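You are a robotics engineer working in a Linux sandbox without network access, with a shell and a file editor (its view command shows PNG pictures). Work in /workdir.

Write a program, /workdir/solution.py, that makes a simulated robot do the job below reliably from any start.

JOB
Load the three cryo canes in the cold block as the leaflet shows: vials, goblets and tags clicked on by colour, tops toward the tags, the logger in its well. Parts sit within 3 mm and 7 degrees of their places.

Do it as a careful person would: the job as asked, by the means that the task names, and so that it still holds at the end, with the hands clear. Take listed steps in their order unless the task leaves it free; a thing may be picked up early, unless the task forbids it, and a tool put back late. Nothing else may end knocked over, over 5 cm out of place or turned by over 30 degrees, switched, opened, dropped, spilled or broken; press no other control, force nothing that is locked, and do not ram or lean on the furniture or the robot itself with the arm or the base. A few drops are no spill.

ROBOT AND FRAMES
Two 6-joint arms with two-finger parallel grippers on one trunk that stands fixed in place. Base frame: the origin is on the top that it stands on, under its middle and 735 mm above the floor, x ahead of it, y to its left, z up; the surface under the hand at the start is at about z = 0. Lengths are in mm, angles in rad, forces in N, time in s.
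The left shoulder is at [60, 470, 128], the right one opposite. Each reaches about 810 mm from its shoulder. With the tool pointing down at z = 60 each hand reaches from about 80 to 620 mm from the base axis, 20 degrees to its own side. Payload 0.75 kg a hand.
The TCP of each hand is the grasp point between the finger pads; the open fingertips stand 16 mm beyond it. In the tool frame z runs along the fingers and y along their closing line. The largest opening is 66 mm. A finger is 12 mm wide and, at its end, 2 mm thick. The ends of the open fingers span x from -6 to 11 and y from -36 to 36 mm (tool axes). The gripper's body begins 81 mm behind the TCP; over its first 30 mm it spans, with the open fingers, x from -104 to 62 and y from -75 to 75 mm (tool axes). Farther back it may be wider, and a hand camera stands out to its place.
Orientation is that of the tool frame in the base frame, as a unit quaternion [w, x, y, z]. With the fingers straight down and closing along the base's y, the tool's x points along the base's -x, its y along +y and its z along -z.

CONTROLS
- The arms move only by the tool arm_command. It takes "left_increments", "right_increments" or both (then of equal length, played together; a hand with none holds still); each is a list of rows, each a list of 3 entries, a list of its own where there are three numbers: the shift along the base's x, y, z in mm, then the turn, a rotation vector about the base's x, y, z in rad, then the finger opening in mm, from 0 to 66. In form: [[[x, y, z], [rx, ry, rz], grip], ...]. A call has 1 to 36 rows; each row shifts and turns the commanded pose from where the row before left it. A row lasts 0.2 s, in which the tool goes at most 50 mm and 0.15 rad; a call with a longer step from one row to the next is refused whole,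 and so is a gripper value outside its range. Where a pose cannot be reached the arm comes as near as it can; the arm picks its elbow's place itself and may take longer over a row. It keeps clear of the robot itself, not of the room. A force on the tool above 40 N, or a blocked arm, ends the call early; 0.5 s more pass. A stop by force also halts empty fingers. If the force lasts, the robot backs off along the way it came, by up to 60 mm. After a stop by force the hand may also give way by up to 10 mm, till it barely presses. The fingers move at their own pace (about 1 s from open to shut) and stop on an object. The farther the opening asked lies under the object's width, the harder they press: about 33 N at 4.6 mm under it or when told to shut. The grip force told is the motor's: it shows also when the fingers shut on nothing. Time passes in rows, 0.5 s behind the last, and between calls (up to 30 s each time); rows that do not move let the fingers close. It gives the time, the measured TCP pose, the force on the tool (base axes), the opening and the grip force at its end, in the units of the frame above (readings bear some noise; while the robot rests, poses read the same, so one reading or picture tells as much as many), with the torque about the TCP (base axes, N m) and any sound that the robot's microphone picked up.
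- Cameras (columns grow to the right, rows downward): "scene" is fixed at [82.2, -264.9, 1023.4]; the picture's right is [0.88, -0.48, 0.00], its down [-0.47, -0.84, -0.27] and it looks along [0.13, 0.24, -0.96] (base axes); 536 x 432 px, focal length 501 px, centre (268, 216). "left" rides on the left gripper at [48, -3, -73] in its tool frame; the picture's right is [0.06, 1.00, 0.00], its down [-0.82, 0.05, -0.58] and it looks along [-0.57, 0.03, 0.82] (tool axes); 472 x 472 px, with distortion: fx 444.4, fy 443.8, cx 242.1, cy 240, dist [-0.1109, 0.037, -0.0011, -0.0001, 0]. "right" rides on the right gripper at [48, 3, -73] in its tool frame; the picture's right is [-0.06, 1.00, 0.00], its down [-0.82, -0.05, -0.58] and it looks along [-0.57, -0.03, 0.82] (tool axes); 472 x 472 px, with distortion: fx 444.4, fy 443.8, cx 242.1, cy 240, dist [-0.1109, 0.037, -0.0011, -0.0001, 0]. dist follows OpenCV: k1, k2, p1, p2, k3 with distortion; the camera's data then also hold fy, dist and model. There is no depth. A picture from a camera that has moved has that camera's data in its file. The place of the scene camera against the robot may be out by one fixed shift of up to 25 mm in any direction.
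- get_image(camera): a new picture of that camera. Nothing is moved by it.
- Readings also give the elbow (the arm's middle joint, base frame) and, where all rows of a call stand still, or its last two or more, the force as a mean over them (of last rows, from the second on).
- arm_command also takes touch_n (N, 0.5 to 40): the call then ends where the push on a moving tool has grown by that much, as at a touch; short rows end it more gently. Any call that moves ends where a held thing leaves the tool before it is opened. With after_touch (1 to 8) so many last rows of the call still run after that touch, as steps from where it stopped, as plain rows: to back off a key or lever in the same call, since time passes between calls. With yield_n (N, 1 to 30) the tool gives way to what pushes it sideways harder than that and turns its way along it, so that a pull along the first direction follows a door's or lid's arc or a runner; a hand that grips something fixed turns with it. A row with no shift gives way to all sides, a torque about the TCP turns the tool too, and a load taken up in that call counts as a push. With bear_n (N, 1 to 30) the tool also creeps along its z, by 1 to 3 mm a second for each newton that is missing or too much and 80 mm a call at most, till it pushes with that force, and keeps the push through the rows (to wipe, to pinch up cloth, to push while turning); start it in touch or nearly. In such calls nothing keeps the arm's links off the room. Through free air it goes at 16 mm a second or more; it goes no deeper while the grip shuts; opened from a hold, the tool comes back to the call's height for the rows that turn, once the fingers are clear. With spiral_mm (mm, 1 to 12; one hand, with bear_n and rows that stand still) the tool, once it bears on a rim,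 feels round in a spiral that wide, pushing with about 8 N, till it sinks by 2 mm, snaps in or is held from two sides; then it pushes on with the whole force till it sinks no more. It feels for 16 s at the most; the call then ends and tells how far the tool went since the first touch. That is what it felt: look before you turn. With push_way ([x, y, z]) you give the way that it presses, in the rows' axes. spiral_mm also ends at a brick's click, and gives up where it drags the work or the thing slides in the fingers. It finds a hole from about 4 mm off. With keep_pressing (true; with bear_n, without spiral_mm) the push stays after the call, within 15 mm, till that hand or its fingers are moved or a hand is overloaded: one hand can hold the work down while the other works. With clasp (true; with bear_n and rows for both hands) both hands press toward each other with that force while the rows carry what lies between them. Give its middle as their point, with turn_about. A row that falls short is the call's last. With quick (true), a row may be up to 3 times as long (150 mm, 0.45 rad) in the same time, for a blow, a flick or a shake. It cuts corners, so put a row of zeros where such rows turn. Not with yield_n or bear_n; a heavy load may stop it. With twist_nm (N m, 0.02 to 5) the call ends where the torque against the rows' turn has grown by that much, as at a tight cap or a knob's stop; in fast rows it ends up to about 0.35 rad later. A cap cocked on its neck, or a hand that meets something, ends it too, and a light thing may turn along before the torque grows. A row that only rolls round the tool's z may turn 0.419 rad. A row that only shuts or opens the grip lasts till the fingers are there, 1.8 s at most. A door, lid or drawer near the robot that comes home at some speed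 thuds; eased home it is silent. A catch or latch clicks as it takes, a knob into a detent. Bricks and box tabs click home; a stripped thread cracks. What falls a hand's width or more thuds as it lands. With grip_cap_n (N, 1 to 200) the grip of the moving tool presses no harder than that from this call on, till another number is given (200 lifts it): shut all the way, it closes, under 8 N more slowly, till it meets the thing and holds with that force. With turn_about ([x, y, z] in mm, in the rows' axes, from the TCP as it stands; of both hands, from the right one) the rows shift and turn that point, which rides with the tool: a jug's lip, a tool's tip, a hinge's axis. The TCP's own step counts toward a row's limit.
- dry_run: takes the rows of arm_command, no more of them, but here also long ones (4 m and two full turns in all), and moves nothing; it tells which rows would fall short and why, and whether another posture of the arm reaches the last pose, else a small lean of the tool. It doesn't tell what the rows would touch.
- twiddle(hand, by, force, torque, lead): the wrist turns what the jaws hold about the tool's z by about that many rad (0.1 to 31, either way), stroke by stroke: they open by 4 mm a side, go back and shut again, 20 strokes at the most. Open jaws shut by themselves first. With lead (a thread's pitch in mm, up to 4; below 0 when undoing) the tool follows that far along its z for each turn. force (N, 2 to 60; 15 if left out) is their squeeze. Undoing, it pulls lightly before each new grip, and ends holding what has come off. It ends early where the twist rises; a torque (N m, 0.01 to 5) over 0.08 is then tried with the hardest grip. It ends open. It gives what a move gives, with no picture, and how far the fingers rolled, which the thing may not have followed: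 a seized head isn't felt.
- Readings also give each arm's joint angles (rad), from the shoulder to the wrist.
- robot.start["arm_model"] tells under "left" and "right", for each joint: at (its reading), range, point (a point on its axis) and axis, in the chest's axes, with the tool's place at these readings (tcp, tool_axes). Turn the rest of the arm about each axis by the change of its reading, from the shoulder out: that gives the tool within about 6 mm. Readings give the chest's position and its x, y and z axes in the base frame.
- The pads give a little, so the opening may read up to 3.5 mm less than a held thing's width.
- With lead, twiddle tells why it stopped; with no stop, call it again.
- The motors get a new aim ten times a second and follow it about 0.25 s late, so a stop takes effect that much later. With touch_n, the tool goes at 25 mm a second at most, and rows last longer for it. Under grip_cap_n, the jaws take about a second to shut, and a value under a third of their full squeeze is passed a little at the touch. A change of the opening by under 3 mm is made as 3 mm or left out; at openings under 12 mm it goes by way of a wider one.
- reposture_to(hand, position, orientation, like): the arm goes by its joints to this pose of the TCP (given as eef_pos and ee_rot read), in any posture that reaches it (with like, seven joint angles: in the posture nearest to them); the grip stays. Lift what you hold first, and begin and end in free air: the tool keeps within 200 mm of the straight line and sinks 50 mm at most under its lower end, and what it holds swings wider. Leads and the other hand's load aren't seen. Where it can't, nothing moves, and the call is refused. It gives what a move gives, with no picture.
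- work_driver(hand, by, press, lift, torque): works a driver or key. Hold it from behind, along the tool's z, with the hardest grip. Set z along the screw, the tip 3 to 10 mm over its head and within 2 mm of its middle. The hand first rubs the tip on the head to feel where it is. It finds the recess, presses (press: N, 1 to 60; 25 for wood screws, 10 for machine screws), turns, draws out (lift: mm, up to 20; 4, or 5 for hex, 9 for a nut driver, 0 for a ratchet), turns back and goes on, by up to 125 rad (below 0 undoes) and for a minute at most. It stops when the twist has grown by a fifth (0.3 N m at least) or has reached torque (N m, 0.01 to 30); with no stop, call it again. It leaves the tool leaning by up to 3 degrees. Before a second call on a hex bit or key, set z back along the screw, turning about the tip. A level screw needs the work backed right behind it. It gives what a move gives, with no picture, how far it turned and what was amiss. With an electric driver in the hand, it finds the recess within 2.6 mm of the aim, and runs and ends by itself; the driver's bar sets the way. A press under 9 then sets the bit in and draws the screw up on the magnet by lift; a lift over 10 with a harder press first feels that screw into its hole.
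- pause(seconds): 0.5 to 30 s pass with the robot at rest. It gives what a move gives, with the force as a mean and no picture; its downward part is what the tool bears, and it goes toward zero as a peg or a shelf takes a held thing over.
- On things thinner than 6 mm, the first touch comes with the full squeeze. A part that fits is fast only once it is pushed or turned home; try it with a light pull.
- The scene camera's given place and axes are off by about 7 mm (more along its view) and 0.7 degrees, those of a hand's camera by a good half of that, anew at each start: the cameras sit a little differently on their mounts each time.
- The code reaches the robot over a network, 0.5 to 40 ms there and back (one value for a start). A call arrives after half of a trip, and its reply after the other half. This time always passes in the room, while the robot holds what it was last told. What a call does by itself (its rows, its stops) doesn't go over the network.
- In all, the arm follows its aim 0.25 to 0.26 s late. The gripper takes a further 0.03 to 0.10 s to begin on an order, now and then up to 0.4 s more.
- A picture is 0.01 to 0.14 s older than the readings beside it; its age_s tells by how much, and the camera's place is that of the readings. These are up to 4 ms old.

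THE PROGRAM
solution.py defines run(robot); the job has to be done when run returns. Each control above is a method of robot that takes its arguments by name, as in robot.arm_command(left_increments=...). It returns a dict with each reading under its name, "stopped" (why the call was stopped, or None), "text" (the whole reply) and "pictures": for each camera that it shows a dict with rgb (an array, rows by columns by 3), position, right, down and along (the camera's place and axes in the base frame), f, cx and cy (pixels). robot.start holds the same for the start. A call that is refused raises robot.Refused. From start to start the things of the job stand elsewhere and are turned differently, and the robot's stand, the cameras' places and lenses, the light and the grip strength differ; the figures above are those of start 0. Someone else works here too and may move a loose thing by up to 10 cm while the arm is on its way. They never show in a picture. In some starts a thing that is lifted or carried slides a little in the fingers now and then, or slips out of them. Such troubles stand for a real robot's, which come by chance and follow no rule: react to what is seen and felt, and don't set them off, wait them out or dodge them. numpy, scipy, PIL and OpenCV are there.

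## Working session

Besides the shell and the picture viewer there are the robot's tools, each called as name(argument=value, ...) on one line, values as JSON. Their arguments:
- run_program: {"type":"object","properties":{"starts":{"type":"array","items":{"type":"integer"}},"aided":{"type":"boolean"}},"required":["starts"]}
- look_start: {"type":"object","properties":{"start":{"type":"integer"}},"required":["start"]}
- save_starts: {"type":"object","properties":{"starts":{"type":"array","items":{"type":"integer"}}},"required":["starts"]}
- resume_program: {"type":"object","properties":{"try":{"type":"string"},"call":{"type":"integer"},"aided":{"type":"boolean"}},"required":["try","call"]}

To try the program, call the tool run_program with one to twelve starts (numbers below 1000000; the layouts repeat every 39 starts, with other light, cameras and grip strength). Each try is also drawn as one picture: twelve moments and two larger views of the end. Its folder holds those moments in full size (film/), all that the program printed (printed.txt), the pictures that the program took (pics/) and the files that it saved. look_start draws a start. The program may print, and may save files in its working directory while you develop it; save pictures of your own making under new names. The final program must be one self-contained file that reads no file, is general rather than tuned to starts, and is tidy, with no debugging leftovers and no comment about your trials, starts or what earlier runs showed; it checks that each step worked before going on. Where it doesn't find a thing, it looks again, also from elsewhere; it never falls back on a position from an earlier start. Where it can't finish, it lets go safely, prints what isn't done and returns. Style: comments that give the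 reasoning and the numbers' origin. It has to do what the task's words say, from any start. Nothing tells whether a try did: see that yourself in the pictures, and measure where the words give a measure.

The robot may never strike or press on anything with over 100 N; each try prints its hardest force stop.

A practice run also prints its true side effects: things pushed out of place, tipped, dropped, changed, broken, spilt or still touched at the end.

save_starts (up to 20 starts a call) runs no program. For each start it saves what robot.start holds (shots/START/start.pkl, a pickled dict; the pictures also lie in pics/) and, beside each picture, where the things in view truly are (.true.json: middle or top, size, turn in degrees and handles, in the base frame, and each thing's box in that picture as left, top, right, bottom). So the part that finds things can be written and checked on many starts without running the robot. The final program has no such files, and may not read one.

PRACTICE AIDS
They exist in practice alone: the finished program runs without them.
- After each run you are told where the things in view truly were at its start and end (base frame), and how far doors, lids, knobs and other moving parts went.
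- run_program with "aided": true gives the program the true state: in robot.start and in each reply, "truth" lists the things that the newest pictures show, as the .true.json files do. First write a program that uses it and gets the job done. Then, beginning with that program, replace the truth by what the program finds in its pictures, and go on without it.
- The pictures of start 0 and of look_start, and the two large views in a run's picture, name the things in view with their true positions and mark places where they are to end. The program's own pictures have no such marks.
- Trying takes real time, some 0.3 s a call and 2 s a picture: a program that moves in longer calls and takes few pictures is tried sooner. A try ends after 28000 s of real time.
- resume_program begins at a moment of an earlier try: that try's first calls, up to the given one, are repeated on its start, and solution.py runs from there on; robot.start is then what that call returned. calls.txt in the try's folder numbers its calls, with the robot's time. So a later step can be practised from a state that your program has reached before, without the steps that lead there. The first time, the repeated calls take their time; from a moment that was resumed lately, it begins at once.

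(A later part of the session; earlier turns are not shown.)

run_program(starts=[101,102,103,104,105,106,107,108], aided=true)

```text
start 101: the program ran to its end; ended at 2480 s after 1612 calls; force stops 1, the hardest at 45 N; side effects: none; picture: runs/023_start101/film.png
truly, at the start (base frame, mm): red cane middle [325.0, -275.0, 22.0], turned 180.0 degrees; blue cane middle [325.0, -315.0, 22.0], turned 180.0 degrees; green cane middle [325.0, -235.0, 22.0], turned 180.0 degrees; temperature logger middle [356.0, -177.0, 31.0], turned -142.0 degrees; red vial middle [218.0, 177.0, 14.0], turned -135.0 degrees; red vial middle [258.0, 326.0, 14.0], turned -60.0 degrees; red vial middle [314.0, 185.0, 14.0], turned -90.0 degrees; red vial middle [336.0, 327.0, 14.0], turned -47.0 degrees; red vial middle [487.0, 264.0, 13.0], turned -17.0 degrees; blue vial middle [230.0, 265.0, 14.0], turned -90.0 degrees; blue vial middle [272.0, 185.0, 14.0], turned -90.0 degrees; blue vial middle [314.0, 265.0, 14.0], turned -90.0 degrees; blue vial middle [373.0, 233.0, 14.0], turned 68.0 degrees; blue vial middle [467.0, 196.0, 14.0], turned -59.0 degrees; straw goblet middle [471.0, -400.0, 14.0], turned -138.0 degrees; red tag middle [424.0, 44.0, 15.0], turned 21.0 degrees
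truly, at the end (base frame, mm): red cane middle [205.0, -31.0, 36.0], turned -90.0 degrees; blue cane middle [242.0, -31.0, 36.0], turned -90.0 degrees; green cane middle [277.0, -31.0, 36.0], turned -90.0 degrees; temperature logger middle [308.0, -155.0, 53.0], turned -122.0 degrees; red vial middle [205.0, -145.0, 38.0], turned -90.0 degrees; red vial middle [205.0, 14.0, 38.0], turned -90.0 degrees; red vial middle [205.0, 67.0, 38.0], turned -90.0 degrees; red vial middle [205.0, -39.0, 38.0], turned -90.0 degrees; red vial middle [205.0, -92.0, 38.0], turned -90.0 degrees; blue vial middle [242.0, -92.0, 38.0], turned -90.0 degrees; blue vial middle [242.0, -145.0, 38.0], turned -90.0 degrees; blue vial middle [242.0, 67.0, 38.0], turned -90.0 degrees; blue vial middle [242.0, 14.0, 38.0], turned -90.0 degrees; blue vial middle [242.0, -39.0, 38.0], turned -90.0 degrees; straw goblet middle [277.0, 29.0, 38.0], turned -90.0 degrees; straw goblet middle [688.0, -405.0, 6.0], turned -116.0 degrees
real 3068 cpu 188 calls 1612 ['305 blue vial no. 1: DROP injected', '309 blue vial no. 1: it is not in its place', '404 blue vial no. 1: it has slid in the fingers', '412 blue vial no. 1: the left arm  5 (left hand): the force on the', '427 blue vial no. 1: it is no longer where it was', '607 blue vial no. 5: it is no longer where it was', '711 green goblet no. 2: DROP injected', '1062 green goblet no. 2: it was not found', '1453 green goblet no. 2: it was not found', '1477 red tag: DROP injected', '1612 Not done: the green goblet no. 2 is not in its place.']

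start 102: the program ran to its end; ended at 1421 s after 1777 calls; force stops 0; side effects: none; picture: runs/023_start102/film.png
truly, at the start (base frame, mm): red cane middle [325.0, -225.0, 22.0], turned 180.0 degrees; blue cane middle [325.0, -265.0, 22.0], turned 180.0 degrees; green cane middle [325.0, -185.0, 22.0], turned 180.0 degrees; temperature logger middle [448.0, -114.0, 31.0], turned -12.0 degrees; red vial middle [173.0, 228.0, 14.0], turned -16.0 degrees; red vial middle [272.0, 337.0, 14.0], turned -89.0 degrees; red vial middle [314.0, 235.0, 14.0], turned -90.0 degrees; red vial middle [356.0, 315.0, 14.0], turned -90.0 degrees; red vial middle [439.0, 316.0, 14.0], turned -140.0 degrees; blue vial middle [177.0, 359.0, 14.0], turned -111.0 degrees; blue vial middle [272.0, 235.0, 14.0], turned -90.0 degrees; blue vial middle [314.0, 315.0, 14.0], turned -90.0 degrees; blue vial middle [356.0, 235.0, 14.0], turned 90.0 degrees; blue vial middle [398.0, 235.0, 14.0], turned -90.0 degrees; straw goblet middle [230.0, -342.0, 14.0], turned 14.0 degrees; straw goblet middle [438.0, -337.0, 14.0], turned -140.0 degrees
truly, at the end (base frame, mm): red cane middle [206.0, 18.0, 36.0], turned -90.0 degrees; blue cane middle [242.0, 18.0, 36.0], turned -90.0 degrees; green cane middle [277.0, 19.0, 36.0], turned -90.0 degrees; temperature logger middle [308.0, -107.0, 53.0], turned -32.0 degrees; red vial middle [206.0, -43.0, 38.0], turned -90.0 degrees; red vial middle [206.0, -96.0, 38.0], turned -90.0 degrees; red vial middle [206.0, 116.0, 38.0], turned -90.0 degrees; red vial middle [206.0, 63.0, 38.0], turned -90.0 degrees; red vial middle [206.0, 10.0, 38.0], turned -90.0 degrees; blue vial middle [242.0, -96.0, 38.0], turned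 -90.0 degrees; blue vial middle [242.0, 116.0, 38.0], turned -90.0 degrees; blue vial middle [242.0, -43.0, 38.0], turned -90.0 degrees; blue vial middle [242.0, 63.0, 38.0], turned -90.0 degrees; blue vial middle [242.0, 10.0, 38.0], turned -90.0 degrees; straw goblet middle [277.0, 79.0, 38.0], turned -90.0 degrees; straw goblet middle [277.0, -49.0, 38.0], turned -90.0 degrees
real 2549 cpu 142 calls 1777 ['164 red vial no. 2: DROP injected', '237 red vial no. 4: it is no longer where it was', '363 red vial no. 5: DROP injected', '1252 green goblet no. 1: DROP injected', '1338 red tag: DROP injected', '1464 red tag: it did not go into its place', '1557 red tag: it did not go into its place', '1633 red tag: it did not go into its place', '1649 red tag: it is no longer where it was']

start 103: the program ran to its end; ended at 1632 s after 1224 calls; force stops 1, the hardest at 40 N; side effects: none; picture: runs/023_start103/film.png
truly, at the start (base frame, mm): red cane middle [325.0, -225.0, 22.0], turned 180.0 degrees; blue cane middle [325.0, -265.0, 22.0], turned 180.0 degrees; green cane middle [325.0, -185.0, 22.0], turned 180.0 degrees; temperature logger middle [388.0, -122.0, 31.0], turned 76.0 degrees; red vial middle [230.0, 235.0, 14.0], turned -90.0 degrees; red vial middle [272.0, 315.0, 14.0], turned 90.0 degrees; red vial middle [314.0, 235.0, 14.0], turned -90.0 degrees; red vial middle [356.0, 315.0, 14.0], turned -90.0 degrees; red vial middle [485.0, 351.0, 13.0], turned -171.0 degrees; blue vial middle [226.0, 383.0, 14.0], turned -159.0 degrees; blue vial middle [272.0, 235.0, 14.0], turned -90.0 degrees; blue vial middle [307.0, 379.0, 14.0], turned 130.0 degrees; blue vial middle [356.0, 235.0, 14.0], turned 90.0 degrees;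 blue vial middle [428.0, 253.0, 14.0], turned -26.0 degrees; straw goblet middle [265.0, -427.0, 6.0], turned 170.0 degrees; straw goblet middle [456.0, -347.0, 14.0], turned 26.0 degrees
truly, at the end (base frame, mm): red cane middle [206.0, 20.0, 36.0], turned -90.0 degrees; blue cane middle [242.0, 20.0, 36.0], turned -90.0 degrees; green cane middle [277.0, 19.0, 36.0], turned -90.0 degrees; temperature logger middle [308.0, -106.0, 53.0], turned 96.0 degrees; red vial middle [205.0, 118.0, 38.0], turned -90.0 degrees; red vial middle [206.0, 12.0, 38.0], turned -90.0 degrees; red vial middle [206.0, 65.0, 38.0], turned -90.0 degrees; red vial middle [206.0, -41.0, 38.0], turned -90.0 degrees; red vial middle [206.0, -94.0, 38.0], turned -90.0 degrees; blue vial middle [242.0, -41.0, 38.0], turned -90.0 degrees; blue vial middle [242.0, 118.0, 38.0], turned -90.0 degrees; blue vial middle [242.0, 12.0, 38.0], turned -91.0 degrees; blue vial middle [242.0, 65.0, 38.0], turned -90.0 degrees; blue vial middle [242.0, -94.0, 38.0], turned -90.0 degrees; straw goblet middle [277.0, -49.0, 38.0], turned -91.0 degrees; straw goblet middle [277.0, 79.0, 38.0], turned -91.0 degrees
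real 2696 cpu 158 calls 1224 ['27 red cane: the right arm  4 (right hand): DROP; the commanded p', '388 blue vial no. 3: DROP injected', '531 blue vial no. 5: DROP injected', '682 green goblet no. 1: it did not click', '809 red tag: DROP injected', '902 red tag: it did not go into its place', '1024 red tag: it did not go into its place', '1040 red tag: it is no longer where it was']

start 104: the program ran to its end; ended at 1011 s after 823 calls; force stops 0; side effects: none; picture: runs/023_start104/film.png
truly, at the start (base frame, mm): red cane middle [325.0, -225.0, 22.0], turned 180.0 degrees; blue cane middle [325.0, -265.0, 22.0], turned 180.0 degrees; green cane middle [325.0, -185.0, 22.0], turned 180.0 degrees; temperature logger middle [442.0, -82.0, 31.0], turned 108.0 degrees; red vial middle [230.0, 235.0, 14.0], turned -90.0 degrees; red vial middle [251.0, 375.0, 14.0], turned -99.0 degrees; red vial middle [314.0, 235.0, 14.0], turned -90.0 degrees; red vial middle [361.0, 348.0, 14.0], turned 144.0 degrees; red vial middle [436.0, 311.0, 14.0], turned 24.0 degrees; blue vial middle [230.0, 315.0, 14.0], turned -90.0 degrees; blue vial middle [272.0, 235.0, 14.0], turned -90.0 degrees; blue vial middle [314.0, 315.0, 14.0], turned -90.0 degrees; blue vial middle [356.0, 235.0, 14.0], turned 90.0 degrees; blue vial middle [489.0, 265.0, 12.0], turned 9.0 degrees; straw goblet middle [267.0, -410.0, 6.0], turned -9.0 degrees; straw goblet middle [401.0, -334.0, 14.0], turned -44.0 degrees
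truly, at the end (base frame, mm): red cane middle [205.0, 20.0, 36.0], turned -90.0 degrees; blue cane middle [241.0, 21.0, 36.0], turned -90.0 degrees; green cane middle [276.0, 20.0, 36.0], turned -90.0 degrees; temperature logger middle [308.0, -106.0, 53.0], turned -117.0 degrees; red vial middle [205.0, 118.0, 38.0], turned -90.0 degrees; red vial middle [205.0, 12.0, 38.0], turned -90.0 degrees; red vial middle [205.0, 65.0, 38.0], turned -90.0 degrees; red vial middle [205.0, -94.0, 38.0], turned -90.0 degrees; red vial middle [205.0, -41.0, 38.0], turned -90.0 degrees; blue vial middle [241.0, 13.0, 38.0], turned -90.0 degrees; blue vial middle [241.0, 119.0, 38.0], turned -90.0 degrees; blue vial middle [241.0, -40.0, 38.0], turned -90.0 degrees; blue vial middle [241.0, 66.0, 38.0], turned -90.0 degrees; blue vial middle [241.0, -93.0, 38.0], turned -90.0 degrees; straw goblet middle [276.0, 80.0, 38.0], turned -90.0 degrees; straw goblet middle [276.0, -48.0, 38.0], turned -91.0 degrees
real 1578 cpu 135 calls 823 ['244 red vial no. 5: DROP injected', '252 red vial no. 5: it is not in its place', '333 blue vial no. 2: DROP injected', '651 blue tag: DROP injected', '655 blue tag: it is not in its place', '659 blue tag: no hand can get at it', '663 blue tag: no hand can get at it', '667 blue tag: no hand can get at it', '671 blue tag: no hand can get at it', '675 blue tag: no hand can get at it', '679 blue tag: no hand can get at it', '683 blue tag: no hand can get at it', '687 blue tag: no hand can get at it', '691 blue tag: no hand can get at it']

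start 105: the program ran to its end; ended at 1603 s after 1034 calls; force stops 0; side effects: none; picture: runs/023_start105/film.png
truly, at the start (base frame, mm): red cane middle [325.0, -425.0, 22.0], turned 180.0 degrees; blue cane middle [325.0, -465.0, 22.0], turned 180.0 degrees; green cane middle [325.0, -385.0, 22.0], turned 180.0 degrees; temperature logger middle [387.0, -319.0, 31.0], turned 76.0 degrees; red vial middle [230.0, 35.0, 14.0], turned -90.0 degrees; red vial middle [274.0, 197.0, 14.0], turned 61.0 degrees; red vial middle [314.0, 35.0, 14.0], turned -90.0 degrees; red vial middle [372.0, 150.0, 14.0], turned -72.0 degrees; red vial middle [429.0, 150.0, 14.0], turned -2.0 degrees; blue vial middle [152.0, 146.0, 11.0], turned 150.0 degrees; blue vial middle [272.0, 35.0, 14.0], turned -90.0 degrees; blue vial middle [314.0, 115.0, 14.0], turned -90.0 degrees; blue vial middle [356.0, 35.0, 14.0], turned 90.0 degrees; blue vial middle [438.0, 60.0, 14.0], turned -15.0 degrees; straw goblet middle [218.0, -545.0, 14.0], turned 49.0 degrees; straw goblet middle [425.0, -537.0, 14.0], turned 166.0 degrees
truly, at the end (base frame, mm): red cane middle [204.0, -181.0, 36.0], turned -90.0 degrees; blue cane middle [240.0, -181.0, 36.0], turned -90.0 degrees; green cane middle [277.0, -181.0, 36.0], turned -90.0 degrees; temperature logger middle [307.0, -306.0, 53.0], turned 99.0 degrees; red vial middle [204.0, -83.0, 38.0], turned -90.0 degrees; red vial middle [204.0, -295.0, 38.0], turned -90.0 degrees; red vial middle [204.0, -189.0, 38.0], turned -90.0 degrees; red vial middle [204.0, -242.0, 38.0], turned -90.0 degrees; red vial middle [204.0, -136.0, 38.0], turned -90.0 degrees; blue vial middle [240.0, -189.0, 38.0], turned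 -90.0 degrees; blue vial middle [240.0, -83.0, 38.0], turned -90.0 degrees; blue vial middle [240.0, -242.0, 38.0], turned -90.0 degrees; blue vial middle [240.0, -136.0, 38.0], turned -90.0 degrees; blue vial middle [240.0, -295.0, 38.0], turned -90.0 degrees; straw goblet middle [277.0, -121.0, 38.0], turned -90.0 degrees; straw goblet middle [277.0, -249.0, 38.0], turned -90.0 degrees
real 2483 cpu 287 calls 1034 ['150 red vial no. 2: DROP injected', '277 red vial no. 4: DROP injected', '281 red vial no. 4: it is not in its place', '513 blue vial no. 3 tamped True', '562 blue vial no. 5: DROP injected', '680 green goblet no. 1: it did not click', '857 green tag tamped True', '874 logger: DROP injected']

start 106: the program ran to its end; ended at 936 s after 715 calls; force stops 0; side effects: none; picture: runs/023_start106/film.png
truly, at the start (base frame, mm): red cane middle [325.0, -175.0, 22.0], turned 180.0 degrees; blue cane middle [325.0, -215.0, 22.0], turned 180.0 degrees; green cane middle [325.0, -135.0, 22.0], turned 180.0 degrees; temperature logger middle [390.0, -16.0, 31.0], turned -28.0 degrees; red vial middle [190.0, 348.0, 14.0], turned -169.0 degrees; red vial middle [294.0, 435.0, 14.0], turned 94.0 degrees; red vial middle [314.0, 285.0, 14.0], turned -90.0 degrees; red vial middle [404.0, 394.0, 14.0], turned 0.0 degrees; red vial middle [474.0, 409.0, 14.0], turned -90.0 degrees; blue vial middle [228.0, 444.0, 14.0], turned 171.0 degrees; blue vial middle [272.0, 285.0, 14.0], turned -90.0 degrees; blue vial middle [314.0, 365.0, 14.0], turned -90.0 degrees; blue vial middle [356.0, 285.0, 14.0], turned 90.0 degrees; blue vial middle [418.0, 261.0, 14.0], turned -135.0 degrees; straw goblet middle [313.0, -403.0, 6.0], turned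 40.0 degrees; straw goblet middle [380.0, -319.0, 13.0], turned -96.0 degrees
truly, at the end (base frame, mm): red cane middle [204.0, 71.0, 36.0], turned -90.0 degrees; blue cane middle [240.0, 71.0, 36.0], turned -90.0 degrees; green cane middle [277.0, 70.0, 36.0], turned -90.0 degrees; temperature logger middle [307.0, -54.0, 53.0], turned -28.0 degrees; red vial middle [204.0, 10.0, 38.0], turned -90.0 degrees; red vial middle [204.0, 116.0, 38.0], turned -90.0 degrees; red vial middle [204.0, 169.0, 38.0], turned -90.0 degrees; red vial middle [204.0, -43.0, 38.0], turned -90.0 degrees; red vial middle [204.0, 63.0, 38.0], turned -91.0 degrees; blue vial middle [240.0, 10.0, 38.0], turned -90.0 degrees; blue vial middle [241.0, 169.0, 38.0], turned -90.0 degrees; blue vial middle [240.0, 63.0, 38.0], turned -90.0 degrees; blue vial middle [240.0, 116.0, 38.0], turned -91.0 degrees; blue vial middle [240.0, -43.0, 38.0], turned -90.0 degrees; straw goblet middle [277.0, 130.0, 38.0], turned -90.0 degrees; straw goblet middle [277.0, 2.0, 38.0], turned -90.0 degrees
real 1511 cpu 146 calls 715 ['185 red vial no. 3: DROP injected', '434 blue vial no. 5: DROP injected', '450 blue vial no. 5 tamped True', '490 green goblet no. 1: DROP injected', '612 blue tag: DROP injected']

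start 107: the program ran to its end; ended at 951 s after 817 calls; force stops 0; side effects: none; picture: runs/023_start107/film.png
truly, at the start (base frame, mm): red cane middle [325.0, -225.0, 22.0], turned 180.0 degrees; blue cane middle [325.0, -265.0, 22.0], turned 180.0 degrees; green cane middle [325.0, -185.0, 22.0], turned 180.0 degrees; temperature logger middle [356.0, -131.0, 31.0], turned -103.0 degrees; red vial middle [177.0, 255.0, 14.0], turned -62.0 degrees; red vial middle [272.0, 315.0, 14.0], turned 90.0 degrees; red vial middle [314.0, 235.0, 14.0], turned -90.0 degrees; red vial middle [356.0, 315.0, 14.0], turned -90.0 degrees; red vial middle [456.0, 365.0, 14.0], turned 96.0 degrees; blue vial middle [200.0, 352.0, 14.0], turned 118.0 degrees; blue vial middle [272.0, 235.0, 14.0], turned -90.0 degrees; blue vial middle [318.0, 387.0, 14.0], turned -171.0 degrees; blue vial middle [356.0, 235.0, 14.0], turned 90.0 degrees; blue vial middle [452.0, 232.0, 14.0], turned -22.0 degrees; straw goblet middle [195.0, -391.0, 6.0], turned -178.0 degrees; straw goblet middle [383.0, -355.0, 14.0], turned -180.0 degrees
truly, at the end (base frame, mm): red cane middle [204.0, 21.0, 36.0], turned -90.0 degrees; blue cane middle [240.0, 21.0, 36.0], turned -90.0 degrees; green cane middle [276.0, 19.0, 36.0], turned -90.0 degrees; temperature logger middle [307.0, -105.0, 53.0], turned 64.0 degrees; red vial middle [204.0, 119.0, 38.0], turned -90.0 degrees; red vial middle [204.0, 66.0, 38.0], turned -90.0 degrees; red vial middle [204.0, -93.0, 38.0], turned -90.0 degrees; red vial middle [204.0, 13.0, 38.0], turned -90.0 degrees; red vial middle [204.0, -40.0, 38.0], turned -90.0 degrees; blue vial middle [240.0, -93.0, 38.0], turned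 -90.0 degrees; blue vial middle [240.0, 119.0, 38.0], turned -89.0 degrees; blue vial middle [240.0, 13.0, 38.0], turned -89.0 degrees; blue vial middle [240.0, 66.0, 38.0], turned -90.0 degrees; blue vial middle [240.0, -40.0, 38.0], turned -90.0 degrees; straw goblet middle [276.0, -49.0, 38.0], turned -90.0 degrees; straw goblet middle [276.0, 79.0, 38.0], turned -90.0 degrees
real 1554 cpu 85 calls 817 ['145 red vial no. 2: DROP injected', '688 blue tag: DROP injected', '775 logger: DROP injected']

start 108: the program ran to its end; ended at 958 s after 761 calls; force stops 0; side effects: none; picture: runs/023_start108/film.png
truly, at the start (base frame, mm): red cane middle [325.0, -225.0, 22.0], turned 180.0 degrees; blue cane middle [325.0, -265.0, 22.0], turned 180.0 degrees; green cane middle [325.0, -185.0, 22.0], turned 180.0 degrees; temperature logger middle [435.0, -131.0, 31.0], turned -127.0 degrees; red vial middle [230.0, 235.0, 14.0], turned -90.0 degrees; red vial middle [280.0, 364.0, 14.0], turned 105.0 degrees; red vial middle [314.0, 235.0, 14.0], turned -90.0 degrees; red vial middle [381.0, 368.0, 14.0], turned 21.0 degrees; red vial middle [434.0, 309.0, 14.0], turned -83.0 degrees; blue vial middle [186.0, 332.0, 14.0], turned -6.0 degrees; blue vial middle [272.0, 235.0, 14.0], turned -90.0 degrees; blue vial middle [341.0, 306.0, 14.0], turned 58.0 degrees; blue vial middle [356.0, 235.0, 14.0], turned 90.0 degrees; blue vial middle [453.0, 246.0, 14.0], turned -121.0 degrees; straw goblet middle [222.0, -352.0, 14.0], turned -130.0 degrees; straw goblet middle [426.0, -347.0, 14.0], turned -21.0 degrees
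truly, at the end (base frame, mm): red cane middle [204.0, 21.0, 36.0], turned -90.0 degrees; blue cane middle [240.0, 21.0, 36.0], turned -90.0 degrees; green cane middle [277.0, 20.0, 36.0], turned -90.0 degrees; temperature logger middle [308.0, -105.0, 53.0], turned -131.0 degrees; red vial middle [204.0, 119.0, 38.0], turned -90.0 degrees; red vial middle [204.0, 13.0, 38.0], turned -90.0 degrees; red vial middle [204.0, 66.0, 38.0], turned -90.0 degrees; red vial middle [204.0, -93.0, 38.0], turned -90.0 degrees; red vial middle [204.0, -40.0, 38.0], turned -90.0 degrees; blue vial middle [240.0, -40.0, 38.0], turned -90.0 degrees; blue vial middle [240.0, 119.0, 38.0], turned -90.0 degrees; blue vial middle [240.0, -93.0, 38.0], turned -90.0 degrees; blue vial middle [240.0, 66.0, 38.0], turned -90.0 degrees; blue vial middle [240.0, 13.0, 38.0], turned -90.0 degrees; straw goblet middle [277.0, -48.0, 38.0], turned -90.0 degrees; straw goblet middle [277.0, 80.0, 38.0], turned -89.0 degrees
real 1510 cpu 72 calls 761 ['57 blue cane: DROP injected', '153 red vial no. 1: DROP injected', '167 red vial no. 1 tamped True', '439 blue vial no. 5: the left arm fell short', '519 green goblet no. 2: it lies otherwise than it seemed', '546 green goblet no. 2: DROP injected', '588 green goblet no. 2 tamped True', '687 green tag: DROP injected']
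```

```bash
cd /workdir; ls; wc -l src/*.py solution.py; ls -d */ ; cat build.sh; cat dev/n.sh
```

```text
build.sh
dev
lib.py
mont.py
pics
runs
shots
solution.py
src
src_bak13
src_bak17
src_bak19
start0
util.py
v
    82 src/10_head.py
   354 src/20_arm.py
   262 src/30_model.py
   330 src/40_see.py
   268 src/50_find.py
    86 src/60_room.py
   245 src/70_bench.py
   659 src/80_job.py
  2390 solution.py
  4676 total
dev/
pics/
runs/
shots/
src/
src_bak13/
src_bak17/
src_bak19/
start0/
v/
#!/bin/sh
# usage: build.sh [extra dev files]  -> lib.py (library only) and solution.py
cd /workdir; cat src/*.py > lib.py; cat lib.py "$@" > solution.py
#!/bin/bash
# notes between two call numbers, without plain looks unless a 4th arg is given
awk -v a=$2 -v b=$3 '$1>=a && $1<=b' /workdir/runs/$1/notes.txt | { if [ -z "$4" ]; then grep -v "look [0-9]* . \[[^]]*\]  \[[^]]*\]$" | grep -v " settle [1-5] "; else cat; fi; } | sed 's/  */ /g; s/\[ /[/g; s/ \]/]/g; s/; the commanded pose.*//' | cut -c1-${W:-170}
```

```bash
cd /workdir; cat src/80_job.py
```

```text
# ---------------------------------------------------------------- the job

CARRY = 64.0  # the lowest point of hand and load travels above the standing logger, the tallest part
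SUPPLY = {'cane': (325, -225), 'vial': (314, 290), 'goblet': (325, -340), 'tag': (400, 130), 'logger': (410, -90)}
# Height over its seat at which a part cannot yet touch: that of rim, prongs, stud or well, and 4 mm.
ENTRY = {'cane': 7.0, 'vial': 12.0, 'goblet': 12.0, 'tag': 12.0, 'logger': 15.5}
# A part that comes to rest so much higher than its seat is perched on one of those.
PERCHED = {'cane': 1.8, 'vial': 2.5, 'goblet': 2.5, 'tag': 2.8, 'logger': 5.0}
# Readings of force, which hold some 4 N of friction: a touch, and a push for a clip of up to 25 N.
TOUCH, FIRM = 8.0, 34.0
RELAY_COST = 4.0
TRIES = 12  # moves that a seat may take
# How much wider than the part the fingers may be opened, from narrow to wide, and what each costs.
TAKING = ((3, 6.0), (6, 1.5), (9, 0.5), (13, 0.0))
RELEASING = ((3, 3.0), (6, 1.5), (9, 0.5), (13, 0.0))
# How far a seat may be from where it seems, in the hand's frame. One camera leaves most doubt along x.
OFFSETS = np.array(list(itertools.product(np.linspace(-3, 3, 25), np.linspace(-1, 1, 9), [0])))
LIKELY = np.exp(-0.5 * np.sum((OFFSETS / [1.4, 0.6, 1]) ** 2, axis=1))
JAWS = np.array([[-8.0, 0, 0], [8.0, 0, 0]])


class Plan:
    """An arm's grip on a part, with the part's pose and the opening where it is taken and where it is let go."""

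    def __init__(self, cost, part, arm, grip, width, start, opening, end, release):
        self.cost, self.part, self.arm, self.grip, self.width = cost, part, arm, grip, width
        self.start, self.opening, self.end, self.release = start, opening, end, release


class Job:
    def __init__(self, robot):
        self.robot = robot
        self.arms = [Arm(robot, name) for name in SIDES]
        self.seats = leaflet_steps()
        self.bench = None
        self.busy = None  # the arm that is not parked
        self.troubled = False
        self.failures = []  # poses of the hand in which taking a part went wrong
        self.taken_at = None  # where the part in the fingers lay

    # -------- getting ready

    def picture(self, camera):
        return Picture(self.robot.get_image(camera=camera)['pictures'][camera])

    def seat_camera(self, arm):
        """Park the arm, and measure how its camera sits on the hand."""
        tries = [find_mount(Picture(self.robot.start['pictures'][arm.name]), arm.first_tcp, arm.first_opening)]
        arm.anchor(self.parking(arm))
        if tries[0][0] < 0.8:
            tries.append(find_mount(self.picture(arm.name), chain(arm.side, arm.q)[0], arm.opening))
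        arm.mount = max(tries, key=lambda t: t[0])[1]

    def overviews(self):
        """Pictures of the whole bench and the doubt in each camera's turn: the fixed one, then a raised hand's."""
        yield self.picture('scene'), 0.6
        for arm, y in itertools.product(self.arms[::-1], (300, 130)):
            arm.anchor(joints_for(arm.side, pose((200, -arm.side * y, 270), hand_turn(0, np.radians(-12)))))
            picture = self.picture(arm.name)
            picture.pose = chain(arm.side, arm.q)[0] @ TIP @ arm.mount
            arm.anchor(self.parking(arm))
            yield picture, 2.5

    def prepare(self):
        for arm in self.arms:
            self.seat_camera(arm)
        for picture, degrees in self.overviews():
            picture.hide_robot()
            score, kit = find_kit(picture, degrees)
            if score < 0.5:
                continue
            calibration = Calibration(inverse(kit), spread((14, 14, 2), (0.15, 0.15, 0.7)) * (degrees / 0.6))
            self.bench = Bench(self.robot, calibration, find_leaflet(picture))
            for arm in self.arms:
                arm.calibration = calibration
            # Each arm first sees its end of the block from well above, which brings it to about 1 mm.
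            views = [[self.view(np.array([x, y, MAT_TOP]), [arm]) for x in (260, 380)]
                     for arm, y in zip(self.arms, (160, -160))]
            if all(any(view and view.located for view in pair) for pair in views):
                return
            self.park(self.busy)
        raise Trouble('it was not found')

    @staticmethod
    def parking(arm):
        return joints_for(arm.side, pose((300, shoulder(arm.side)[1], 230), hand_turn(0)))

    # -------- moving about

    def hull(self, arm, opening=None):
        """Points of the hand and its load, in the hand's frame."""
        points = [finger_points(arm.opening if opening is None else opening), BODY_POINTS]
        return np.concatenate(points + ([apply(arm.hold, outline_points(arm.load))] if arm.load else []))

    def lifted(self, arm, hand, level=CARRY):
        """The hand's pose raised so that nothing of it is lower than that level."""
        return raised(hand, max(0.0, level - apply(hand, self.hull(arm))[:, 2].min()))

    def route(self, arm, goal):
        """Postures that lead to the goal and keep clear of everything, or None."""
        start, end, hull, obstacles = arm.hand(), arm.posture(goal), self.hull(arm), self.bench.obstacles()
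        if end is None:
            return None
        count = int(max(np.linalg.norm(gap(goal, start)[:3]) / 35, np.abs(end - arm.q).max() / 0.11)) + 2
        shares = (1 - np.cos(np.linspace(0, np.pi, int(1.3 * count) + 1)[1:])) / 2
        root, least = arm.root(), min(4.0, clearance(apply(start, hull), obstacles) - 1)
        for rise, tuck in ((0, 0), (25, 0), (0, 50), (50, 50), (50, 120), (120, 120), (60, -40), (140, 0)):
            postures = []
            for share in shares:
                direct, bow = arm.q + share * (end - arm.q), np.sin(np.pi * share)
                hand = arm.hand(direct)
                hand[2, 3] = start[2, 3] + share * (goal[2, 3] - start[2, 3])
                hand = raised(self.lifted(arm, hand), rise * bow)
                hand[:2, 3] += tuck * bow * unit(root[:2] - hand[:2, 3])
                q = arm.posture(hand)
                if q is None and share < 0.2:
                    # The arm may have come to rest at a joint's end; from there the joints lead the way.
                    q, hand = direct, arm.hand(direct)
                if q is None or clearance(apply(hand, hull), obstacles, 20) < least + 8 * bow:
                    break
                postures.append(q)
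            else:
                if arm.allows(postures):
                    return postures
        return None

    def travel(self, arm, goal):
        """Rise to the carrying height and go to a pose at least as high; the other arm makes way first."""
        if self.busy not in (None, arm):
            self.park(self.busy)
        self.busy = arm
        self.rise(arm)
        postures = self.route(arm, goal)
        if postures is None:
            # From a place beside the mat, the way round the leaflet and the pole is free.
            detour = self.route(arm, arm.hand(self.parking(arm)))
            if detour:
                arm.follow(detour)
                postures = self.route(arm, goal)
        if postures is None:
            raise Trouble(f'no free way for the {arm.name} arm')
        arm.follow(postures)

    def rise(self, arm):
        above = self.lifted(arm, arm.hand())
        if above[2, 3] > arm.hand()[2, 3] + 3:
            arm.slide(above)

    def park(self, arm):
        self.travel(arm, arm.hand(self.parking(arm)))
        self.busy = None

    # -------- searching

    def view(self, point, arms, distance=290.0):
        """Look at a point from as nearly above as one of the arms can; returns the picture, if one could."""
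        for arm in sorted(arms, key=lambda arm: np.linalg.norm(arm.root() - point)):
            away = point - arm.root()
            for lean, turn in itertools.product((-25, -12, 0, 15, 30), (0, 40, -40, 90, -90, 150, -150)):
                hand = pose(turn=hand_turn(np.arctan2(away[1], away[0]) + np.radians(turn), np.radians(lean)))
                camera = hand @ arm.mount
                hand[:3, 3] = point - camera[:3, 3] - distance * camera[:3, 2]
                if (comfortable(arm.posture(hand), 0.05)
                        and clearance(apply(hand, self.hull(arm, 66)), self.bench.obstacles()) > 25
                        and arm.allows_pose(hand, 66)):
                    arm.grip = 66.0
                    self.travel(arm, hand)
                    return self.bench.look(arm)
        return None

    def sweep(self, near, enough, reach=np.inf, distance=290.0):
        """Look over what has not been seen of the bench, outward from near, till enough() says so."""
        distances = np.linalg.norm(CELLS[:, :2] - near, axis=1)
        while (self.bench.unseen & (distances < reach)).any() and not enough():
            unseen = CELLS[self.bench.unseen & (distances < reach)]
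            wanted = np.exp(-np.linalg.norm(unseen[:, :2] - near, axis=1) / 80)
            point = unseen[((np.linalg.norm(unseen[:, None] - unseen, axis=2) < 75) @ wanted).argmax()]
            self.bench.unseen &= np.linalg.norm(CELLS - point, axis=1) > 45
            self.view(point, self.arms, distance)

    def search(self, seat):
        """The loose parts for a seat; they are looked for where they come or went missing, then all over."""
        kind, colour = seat.kind, seat.colour

        def count():
            return sum((part.kind, part.colour) == (kind, colour) for part in self.bench.parts)

        near = self.bench.lost.get((kind, colour), SUPPLY[kind])
        self.sweep(near, lambda: count() >= STOCK[kind, colour], reach=170)
        for distance in (290.0, 220.0):
            self.sweep(near, lambda: self.bench.loose(kind, colour), distance=distance)
            if self.bench.loose(kind, colour):
                return self.bench.loose(kind, colour)
            self.bench.unseen[:] = True
        seat.tries += TRIES // 2  # two such searches are enough
        raise Trouble('it was not found')

    # -------- planning

    def pose_cost(self, arm, hand, width, openings, obstacles):
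        """Cost of a hand's pose at a part that wide, and the best of the openings there; inf if it won't do."""
        def crowding(opening, enough):
            points = apply(hand, finger_points(opening))
            if clearance(points, obstacles, 3) < 0.3:
                return np.inf
            # With the fingers a little higher, what counts is the room beside them, not that under them.
            return 0.35 * (enough - min(clearance(points + [0, 0, up], obstacles, enough) for up in (1.5, 15))) ** 2

        postures = [arm.posture(hand), arm.posture(raised(hand, max(20.0, CARRY + 15 - hand[2, 3])))]
        if not all(comfortable(q) for q in postures):
            return np.inf, None
        cost = max(np.maximum(0, 1 - np.minimum(q - PLAN_LOWEST, PLAN_HIGHEST - q) / 0.3).sum() for q in postures)
        cost += 4 * crowding(width, 3)
        if cost == np.inf or min(clearance(apply(raised(hand, up), BODY_POINTS), obstacles) for up in (0, 40)) < 8:
            return np.inf, None
        # The fingers pass through the narrower openings on their way.
        best = np.inf, None
        for gap_mm, extra in openings:
            crowded = crowding(width + gap_mm, 4)
            if crowded == np.inf:
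                break
            best = min(best, (cost + extra + crowded, width + gap_mm), key=lambda b: b[0])
        return best

    def setback(self, hand):
        """A grip that went wrong is dearer next time, and so, by less, is any other grip there."""
        offs = [gap(hand, failed) for failed in self.failures]
        return sum((np.linalg.norm(off[:3]) < 25) + 2.5 * (np.linalg.norm(off * [1, 1, 1, 25, 25, 25]) < 8)
                   for off in offs)

    def plan(self, part, goals, without=None, limit=np.inf):
        """A cheap way for either arm to take the part to one of the goals, or None if there is none under limit."""
        obstacles = self.bench.obstacles(without or part)

        def lean_cost(hand):
            return (np.degrees(np.arccos(np.clip(-hand[2, 2], -1, 1))) / 16) ** 2

        def best_twin(arm, poses, grip, width, taking, limit):
            root = arm.root()
            options = []
            for at in poses:
                hand = at @ grip
                if hand[2, 2] < -0.6:
                    # Of equals, take the one in which the camera looks away from the shoulder.
                    facing = unit(hand[:2, 3] - root[:2]) @ hand[:2, 0]
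                    options.append((lean_cost(hand) + 0.15 * (1 + facing) + (taking and self.setback(hand)), at))
            best = limit, None, None
            for floor, at in sorted(options, key=lambda option: option[0]):
                if floor < best[0]:
                    cost, opening = self.pose_cost(arm, at @ grip, width, TAKING if taking else RELEASING, obstacles)
                    if floor + cost < best[0] and arm.allows_pose(at @ grip, opening):
                        best = floor + cost, at, opening
            return best

        starts = twins(part, part.pose, (0, -12, 12, -24, 24))
        ends = [at for goal in goals for at in twins(part, goal)]
        ranked = []
        for grip, width, cost in grips(part):
            leans = [min(lean_cost(at @ grip) for at in poses) for poses in (starts[:2], ends[:2] + ends[-2:])]
            if max(leans) < 11:
                ranked.append((cost + sum(leans), leans[1], cost, grip, width))
        best = Plan(limit, *[None] * 8)
        for floor, put_floor, cost, grip, width in sorted(ranked, key=lambda r: r[0]):
            for arm in self.arms:
                if floor + 0.5 < best.cost:
                    extra = cost + 0.3 * (arm is not self.busy)
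                    take, start, opening = best_twin(arm, starts, grip, width, True, best.cost - extra - put_floor)
                    if start is not None:
                        put, end, release = best_twin(arm, ends, grip, width, False, best.cost - extra - take)
                        if end is not None:
                            best = Plan(extra + take + put, part, arm, grip, width, start, opening, end, release)
        return best if best.arm else None

    def nearest_arm(self, point):
        return min(self.arms, key=lambda arm: np.linalg.norm(arm.root() - point))

    def rests(self, part, arms):
        """Poses at a free place from which the part is easier to take.

        A tag or the logger is stood up there if it can be; one that is upturned has to lie first.
        """
        if part.kind == 'cane':
            return [pose((RACK_X, RACK[part.colour], RAIL_TOP), rot_z(yaw)) for yaw in (0, np.pi)]
        place = self.bench.free_place(part, [arm.root() for arm in arms])
        standing = [pose(place + [0, 0, -part.shape.bounds[0, 2]])] if part.kind in ('tag', 'logger') else []
        if standing and part.pose[2, 2] > 0.7:
            return standing
        return standing + [part.laid(place + [0, 0, part.radius], heading) for heading in np.radians(range(0, 360, 45))]
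< truncated lines 291-338 >
...d putting it down

    def lookout(self, plan):
        """The hand's pose over the part, drawn back or raised so that the camera has all of the part in view."""
        arm, hand = plan.arm, plan.start @ plan.grip
        # A goblet needs the picture's whole height; anything else can be nearer the hand's side of it.
        point, row = (plan.start[:3, 3], -0.02) if plan.part.kind == 'goblet' else (hand[:3, 3], -0.2)
        for up, share in ((0, 1), (20, 0.5), (55, 1), (0, 0), (30, 0), (55, 0)):
            above = raised(self.lifted(arm, hand), up)
            camera = above @ arm.mount
            ray = camera[:3, :3] @ [0, row, 1]
            above[:3, 3] += share * (point - camera[:3, 3] - ray * (point[2] - camera[2, 3]) / ray[2])
            if (comfortable(arm.posture(above)) and arm.allows_pose(above, 66)
                    and clearance(apply(above, self.hull(arm, 66)), self.bench.obstacles()) > 10):
                return above
        return self.lifted(arm, hand)

    def approach(self, plan):
        """Go over the part and look at it, till the plan for it holds still; returns that plan."""
        part, goal = plan.part, plan.end
        for _ in range(4):
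            arm = plan.arm
            arm.grip = 66.0
            self.travel(arm, self.lookout(plan))
            self.bench.look(arm, part)
            if part not in self.bench.parts:
                raise Trouble('it is no longer where it was')
            plan = self.plan(part, [goal])
            if plan is None:
                raise Trouble('it lies otherwise than it seemed')
            way = gap(self.lookout(plan), arm.hand())
            if plan.arm is arm and np.linalg.norm(way * [1, 1, 0.3, 40, 40, 40]) < 15:
                return plan
        raise Trouble('it could not be made out')

    def take(self, plan):
        part, arm = plan.part, plan.arm

        def aim():
            if part not in self.bench.parts:
                raise Trouble('it is no longer where it was')
            start = rolled_like(part, resting(part, self.bench.bodies(part)), plan.start)
            if np.linalg.norm(gap(start, plan.start) * [1, 1, 1, 25, 25, 25]) > 8:
                raise Trouble('it lies otherwise than it seemed')
            return start @ plan.grip

        arm.set_grip(plan.opening)
        arm.slide(self.lifted(arm, aim()))
        arm.slide(raised(aim(), 16))
        self.bench.look(arm, part)
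        hand = aim()
        arm.slide(raised(hand, 9))
        arm.settle(raised(hand, 9), JAWS, 1.3)
        arm.slide(hand, step=5)
        arm.settle(hand, JAWS, 2.2, tries=3, height=1.6)
        arm.set_grip(0)
        self.bench.parts.remove(part)
        # The fingers push the part to their middle and turn it square to them.
        hold = inverse(arm.hand()) @ hand @ inverse(plan.grip)
        arm.load, arm.width, arm.clicked, self.taken_at = part, plan.width, False, plan.start
        arm.hold = pose(hold[:3, 3] * [1, 0, 1], inverse(plan.grip)[:3, :3])
        if not arm.holds():
            raise Trouble('the fingers did not close on it')
        arm.slide(raised(arm.hand(), 14), step=5)

    def watch(self, arm, focus=None):
        """Look, and make sure that the load is still in the fingers, and the right way round."""
        top = arm.hold[:3, 2]
        self.bench.look(arm, focus)
        if not arm.holds():
            raise Trouble('it slipped out of the fingers')
        if arm.hold[:3, 2] @ top < 0:
            raise Trouble('it is the other way round')

    def insert(self, plan, seat):
        """Bring the load over its seat, trim it there by sight, let it down and press it home."""
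        arm, part, cane = plan.arm, plan.part, seat.on and seat.on.part
        marks = part.ends()[:1] if abs(plan.end[2, part.long_axis]) > 0.7 else part.ends()

        def aim(height=0.0, offset=(0, 0, 0)):
            return raised(rolled_like(part, seat.pose, plan.end) @ inverse(arm.hold) @ pose(offset), height)

        self.travel(arm, self.lifted(arm, aim()))
        self.watch(arm, cane)
        chances, arm.clicked = LIKELY.copy(), False
        for attempt in range(6):
            if clearance(apply(aim(2), finger_points(arm.width)), self.bench.obstacles(), 3) < 0:
                raise Trouble('it has slid in the fingers')
            offset = OFFSETS[chances.argmax()]
            arm.slide(aim(ENTRY[part.kind] + 1, offset), step=8)
            for _ in range(2):
                self.watch(arm, cane)
                arm.settle(aim(ENTRY[part.kind], offset), apply(arm.hold, marks), 0.8)
            arm.slide(aim(0, offset), step=3, free=False, rest=2)
            arm.press(TOUCH)
            miss = (arm.hand() @ arm.hold)[:3, 3] - seat.pose[:3, 3]
            excess = arm.hand()[2, 3] - aim()[2, 3] - PERCHED[part.kind]
            # A part that has slid down in the fingers seems a little perched, so it gets its push as well.
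            if cane and excess < (1.0 if attempt >= 2 else 0):
                arm.press_home(FIRM)
            if arm.clicked or excess < 0:
                return
            # The chamfers would have led it in from about 1.3 mm, so the seat is not where it came down.
            landed = miss[:2] @ arm.hand()[:2, :2]
            chances *= 1 - 0.95 * np.exp(-(np.linalg.norm(OFFSETS[:, :2] - landed, axis=1) / 1.3) ** 4)
            self.watch(arm, cane)
            arm.relax()
        raise Trouble('it did not go into its place')

    def let_go(self, arm, opening, seat=None):
        part = arm.load
        part.pose, part.grain, part.balked = arm.hand() @ arm.hold, 1.0, False
        if seat:
            seat.occupy(part, arm.clicked)
        arm.load = None
        self.bench.parts.append(part)
        arm.set_grip(opening)
        arm.slide(raised(arm.hand(), 15), step=6, free=False)
        self.rise(arm)
        arm.set_grip(66)
        return part

    def has_room(self, arm, rest, opening):
        """Whether hand and load are clear of everything just above that pose of rest."""
        hand = raised(rest @ inverse(arm.hold), 3)
        return clearance(apply(hand, self.hull(arm, opening)), self.bench.obstacles()) > 0

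    def lay_down(self, arm, rest, opening):
        self.travel(arm, self.lifted(arm, rest @ inverse(arm.hold)))
        self.watch(arm)
        if rest is not self.taken_at and not self.has_room(arm, rest, opening):
            raise Trouble('its place of rest is not free')
        arm.slide(raised(rest @ inverse(arm.hold), 8))
        arm.slide(rest @ inverse(arm.hold), step=3, free=False, rest=2)
        arm.press(TOUCH - 1)
        self.bench.look(arm, self.let_go(arm, opening))

    def confirm(self, seat):
        """With the hand over the seat, see that the part is in it and that its cane has stayed."""
        part, cane = seat.part, seat.on and seat.on.part
        picture = self.bench.look(self.busy, cane or part)
        if self.bench.check(picture, part) is None and not part.clicked:
            self.bench.forget(part)
        if cane:
            self.bench.check(picture, cane)
        if not seat.part:
            raise Trouble('it is not in its place')

    def tamp(self, seat):
        """Press a part that lies in its seat with the shut fingers, which cannot slip on it as a grip can."""
        part, top = seat.part, pose(seat.pose[:3, 3] + [0, 0, 7 if seat.kind == 'tag' else TUBE_RADIUS])
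        arm, obstacles = self.nearest_arm(top[:3, 3]), self.bench.obstacles(part)
        # The fingertips' edge lies across the lane, so that it does not glance off a tube.
        hands = [top @ pose(turn=rot_x(lean) @ hand_turn(yaw))
                 for lean in np.radians((0, -10, 10, -20, 20)) for yaw in (0, np.pi)]
        hand = min(hands, key=lambda hand: self.pose_cost(arm, hand, 0, [(0, 0)], obstacles)[0] + 10 * hand[2, 2])
        arm.grip = 66.0
        self.travel(arm, self.lifted(arm, hand))
        self.bench.look(arm, seat.on.part)
        arm.set_grip(0)
        arm.clicked = False
        try:
            for _ in range(2):
                if not arm.clicked:
                    arm.slide(raised(hand, 8), step=8)
                    arm.settle(raised(hand, 7), JAWS, 1.2)
                    arm.slide(hand, step=3, free=False, rest=2)
                    arm.press(TOUCH)
                    if arm.hand()[2, 3] < top[2, 3] - 7:
                        seat.vacate()
                        self.bench.parts.remove(part)
                        raise Trouble('the fingers found its place empty')
                    arm.press_home(FIRM)
        finally:
            part.clicked = arm.clicked
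        self.rise(arm)
        if not part.clicked:
            # It may lie on an end stop, which no push cures, so it is to be taken out and put in anew.
            part.balked, part.straws = True, 0.0
            seat.vacate()
            raise Trouble('it did not click')

    # -------- the whole job

    def recover(self):
        """After any trouble: lift the hand clear, and lay down what it still holds."""
        arm = self.busy
        if arm is None or not self.troubled:
            return
        arm.relax()
        if arm.load and not arm.holds():
            arm.load.pose = arm.hand() @ arm.hold
            self.bench.forget(arm.load)
            arm.load = None
        if not arm.load:
            arm.set_grip(min(66.0, arm.opening + 8))
        if self.lifted(arm, arm.hand())[2, 3] > arm.hand()[2, 3] + 15:
            arm.slide(raised(arm.hand(), 15), step=6, free=False)
        self.rise(arm)
        if arm.load:
            self.lay_down(arm, *self.way_out(arm))
        self.troubled = False

    def way_out(self, arm):
        """A pose of rest that the arm can reach as it holds its load, else the one it came from; and the opening."""
        part, obstacles = arm.load, self.bench.obstacles()
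        part.pose = arm.hand() @ arm.hold
        options = [(30.0, self.taken_at, arm.width + 6)]
        for rest, up in itertools.product(self.rests(part, [arm]), (0, 2, 4)):
            for at in twins(part, raised(rest, up)):
                hand = at @ inverse(arm.hold)
                if hand[2, 2] < -0.6:
                    cost, opening = self.pose_cost(arm, hand, arm.width, RELEASING, obstacles)
                    if opening and self.has_room(arm, at, opening):
                        options.append((cost + up + 10 * (1 + hand[2, 2]), at, opening))
        return min(options, key=lambda option: option[0])[1:]

    def fell_in(self, seat):
        """Whether a part that went missing near this seat lies in it, where its colour does not stand out."""
        bench, part = self.bench, Part(seat.kind, seat.colour, seat.pose)

        def near(other):
            return other.shape is part.shape and np.linalg.norm(other.pose[:2, 3] - seat.pose[:2, 3]) < 15

        if not any(map(near, bench.missed)):
            return False
        bench.parts = [other for other in bench.parts if other.seat or not near(other)]
        plan = self.plan(part, [seat.pose])
        if plan:
            plan.arm.grip = 66.0
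            self.travel(plan.arm, self.lifted(plan.arm, plan.end @ plan.grip))
            bench.add(part)
            seat.occupy(part, any(other.clicked for other in bench.missed if near(other)))
            self.attempt(seat, self.confirm, seat)
        bench.missed = [other for other in bench.missed if not near(other)]
        return seat.part is not None

    def advance(self, seat):
        """One move toward filling the seat."""
        if seat.part:
            return self.tamp(seat)
        if self.fell_in(seat):
            return
        self.recover()
        plan, direct = self.choose(seat)
        try:
            plan = self.approach(plan)
            self.take(plan)
        except Trouble:
            self.failures.append(plan.start @ plan.grip)
            raise
        if not direct:
            return self.lay_down(plan.arm, plan.end, plan.release)
        try:
            self.insert(plan, seat)
        except Trouble:
            # What has clicked is fast on its cane, whatever stopped the arm after that.
            if not (seat.on and plan.arm.clicked):
                raise
        self.let_go(plan.arm, plan.release, seat)
        self.confirm(seat)

    def attempt(self, name, step, *arguments):
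        """Do a step from a safe state; returns whether it went through."""
        try:
            self.recover()
            step(*arguments)
        except (Trouble, self.robot.Refused) as trouble:
            print(f'{name}: {trouble}')
            self.troubled = True
            return False
        return True

    def fill(self, seats):
        """Always work on the first of these seats that is not done, then look all of them over."""
        for _ in range(4):
            while seat := next((seat for seat in seats if not seat.done and seat.tries < TRIES
                                and (seat.on is None or seat.on.part)), None):
                seat.tries += 1
                self.attempt(seat, self.advance, seat)
            filled = [seat.part for seat in seats]
            if self.attempt('looking over the block', self.inspect) and filled == [seat.part for seat in seats]:
                return

    def inspect(self):
        """Look over the block; whatever is not in its seat counts as loose again."""
        for y in (120, -80):
            picture = self.view(np.array([250.0, y, BLOCK_TOP]), self.arms, 230.0)
            for seat in self.seats:
                if picture and seat.part:
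                    self.bench.check(picture, seat.part)

    def withdraw(self):
        """Leave the hands empty and clear of everything."""
        if any(self.attempt('withdrawing', lambda: self.busy and self.park(self.busy)) for _ in range(3)):
            return
        arm = self.busy
        if arm.load:
            # No place of rest could be reached, so the load is let down on whatever is under it.
            self.robot.arm_command(**{arm.name + '_increments': [[[0, 0, -8], [0, 0, 0], 0]] * 20}, touch_n=10)
            opening = min(66.0, arm.opening + 10)
            self.robot.arm_command(**{arm.name + '_increments': [[[0, 0, 0], [0, 0, 0], opening]]
                                      + [[[0, 0, 10], [0, 0, 0], opening]] * 8})

    def work(self):
        if any(self.attempt('finding the kit', self.prepare) for _ in range(3)):
            self.fill(self.seats[:len(LANES)])
            self.fill(self.seats)
            self.withdraw()
        for seat in self.seats:
            if not seat.part:
                print(f'Not done: the {seat} is not in its place.')
            elif not seat.done:
                print(f'Not done: the {seat} lies in its place, but was not heard to click.')


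def cheapest(plans):
    return min((plan for plan in plans if plan), key=lambda plan: plan.cost, default=None)


def run(robot):
    Job(robot).work()
```

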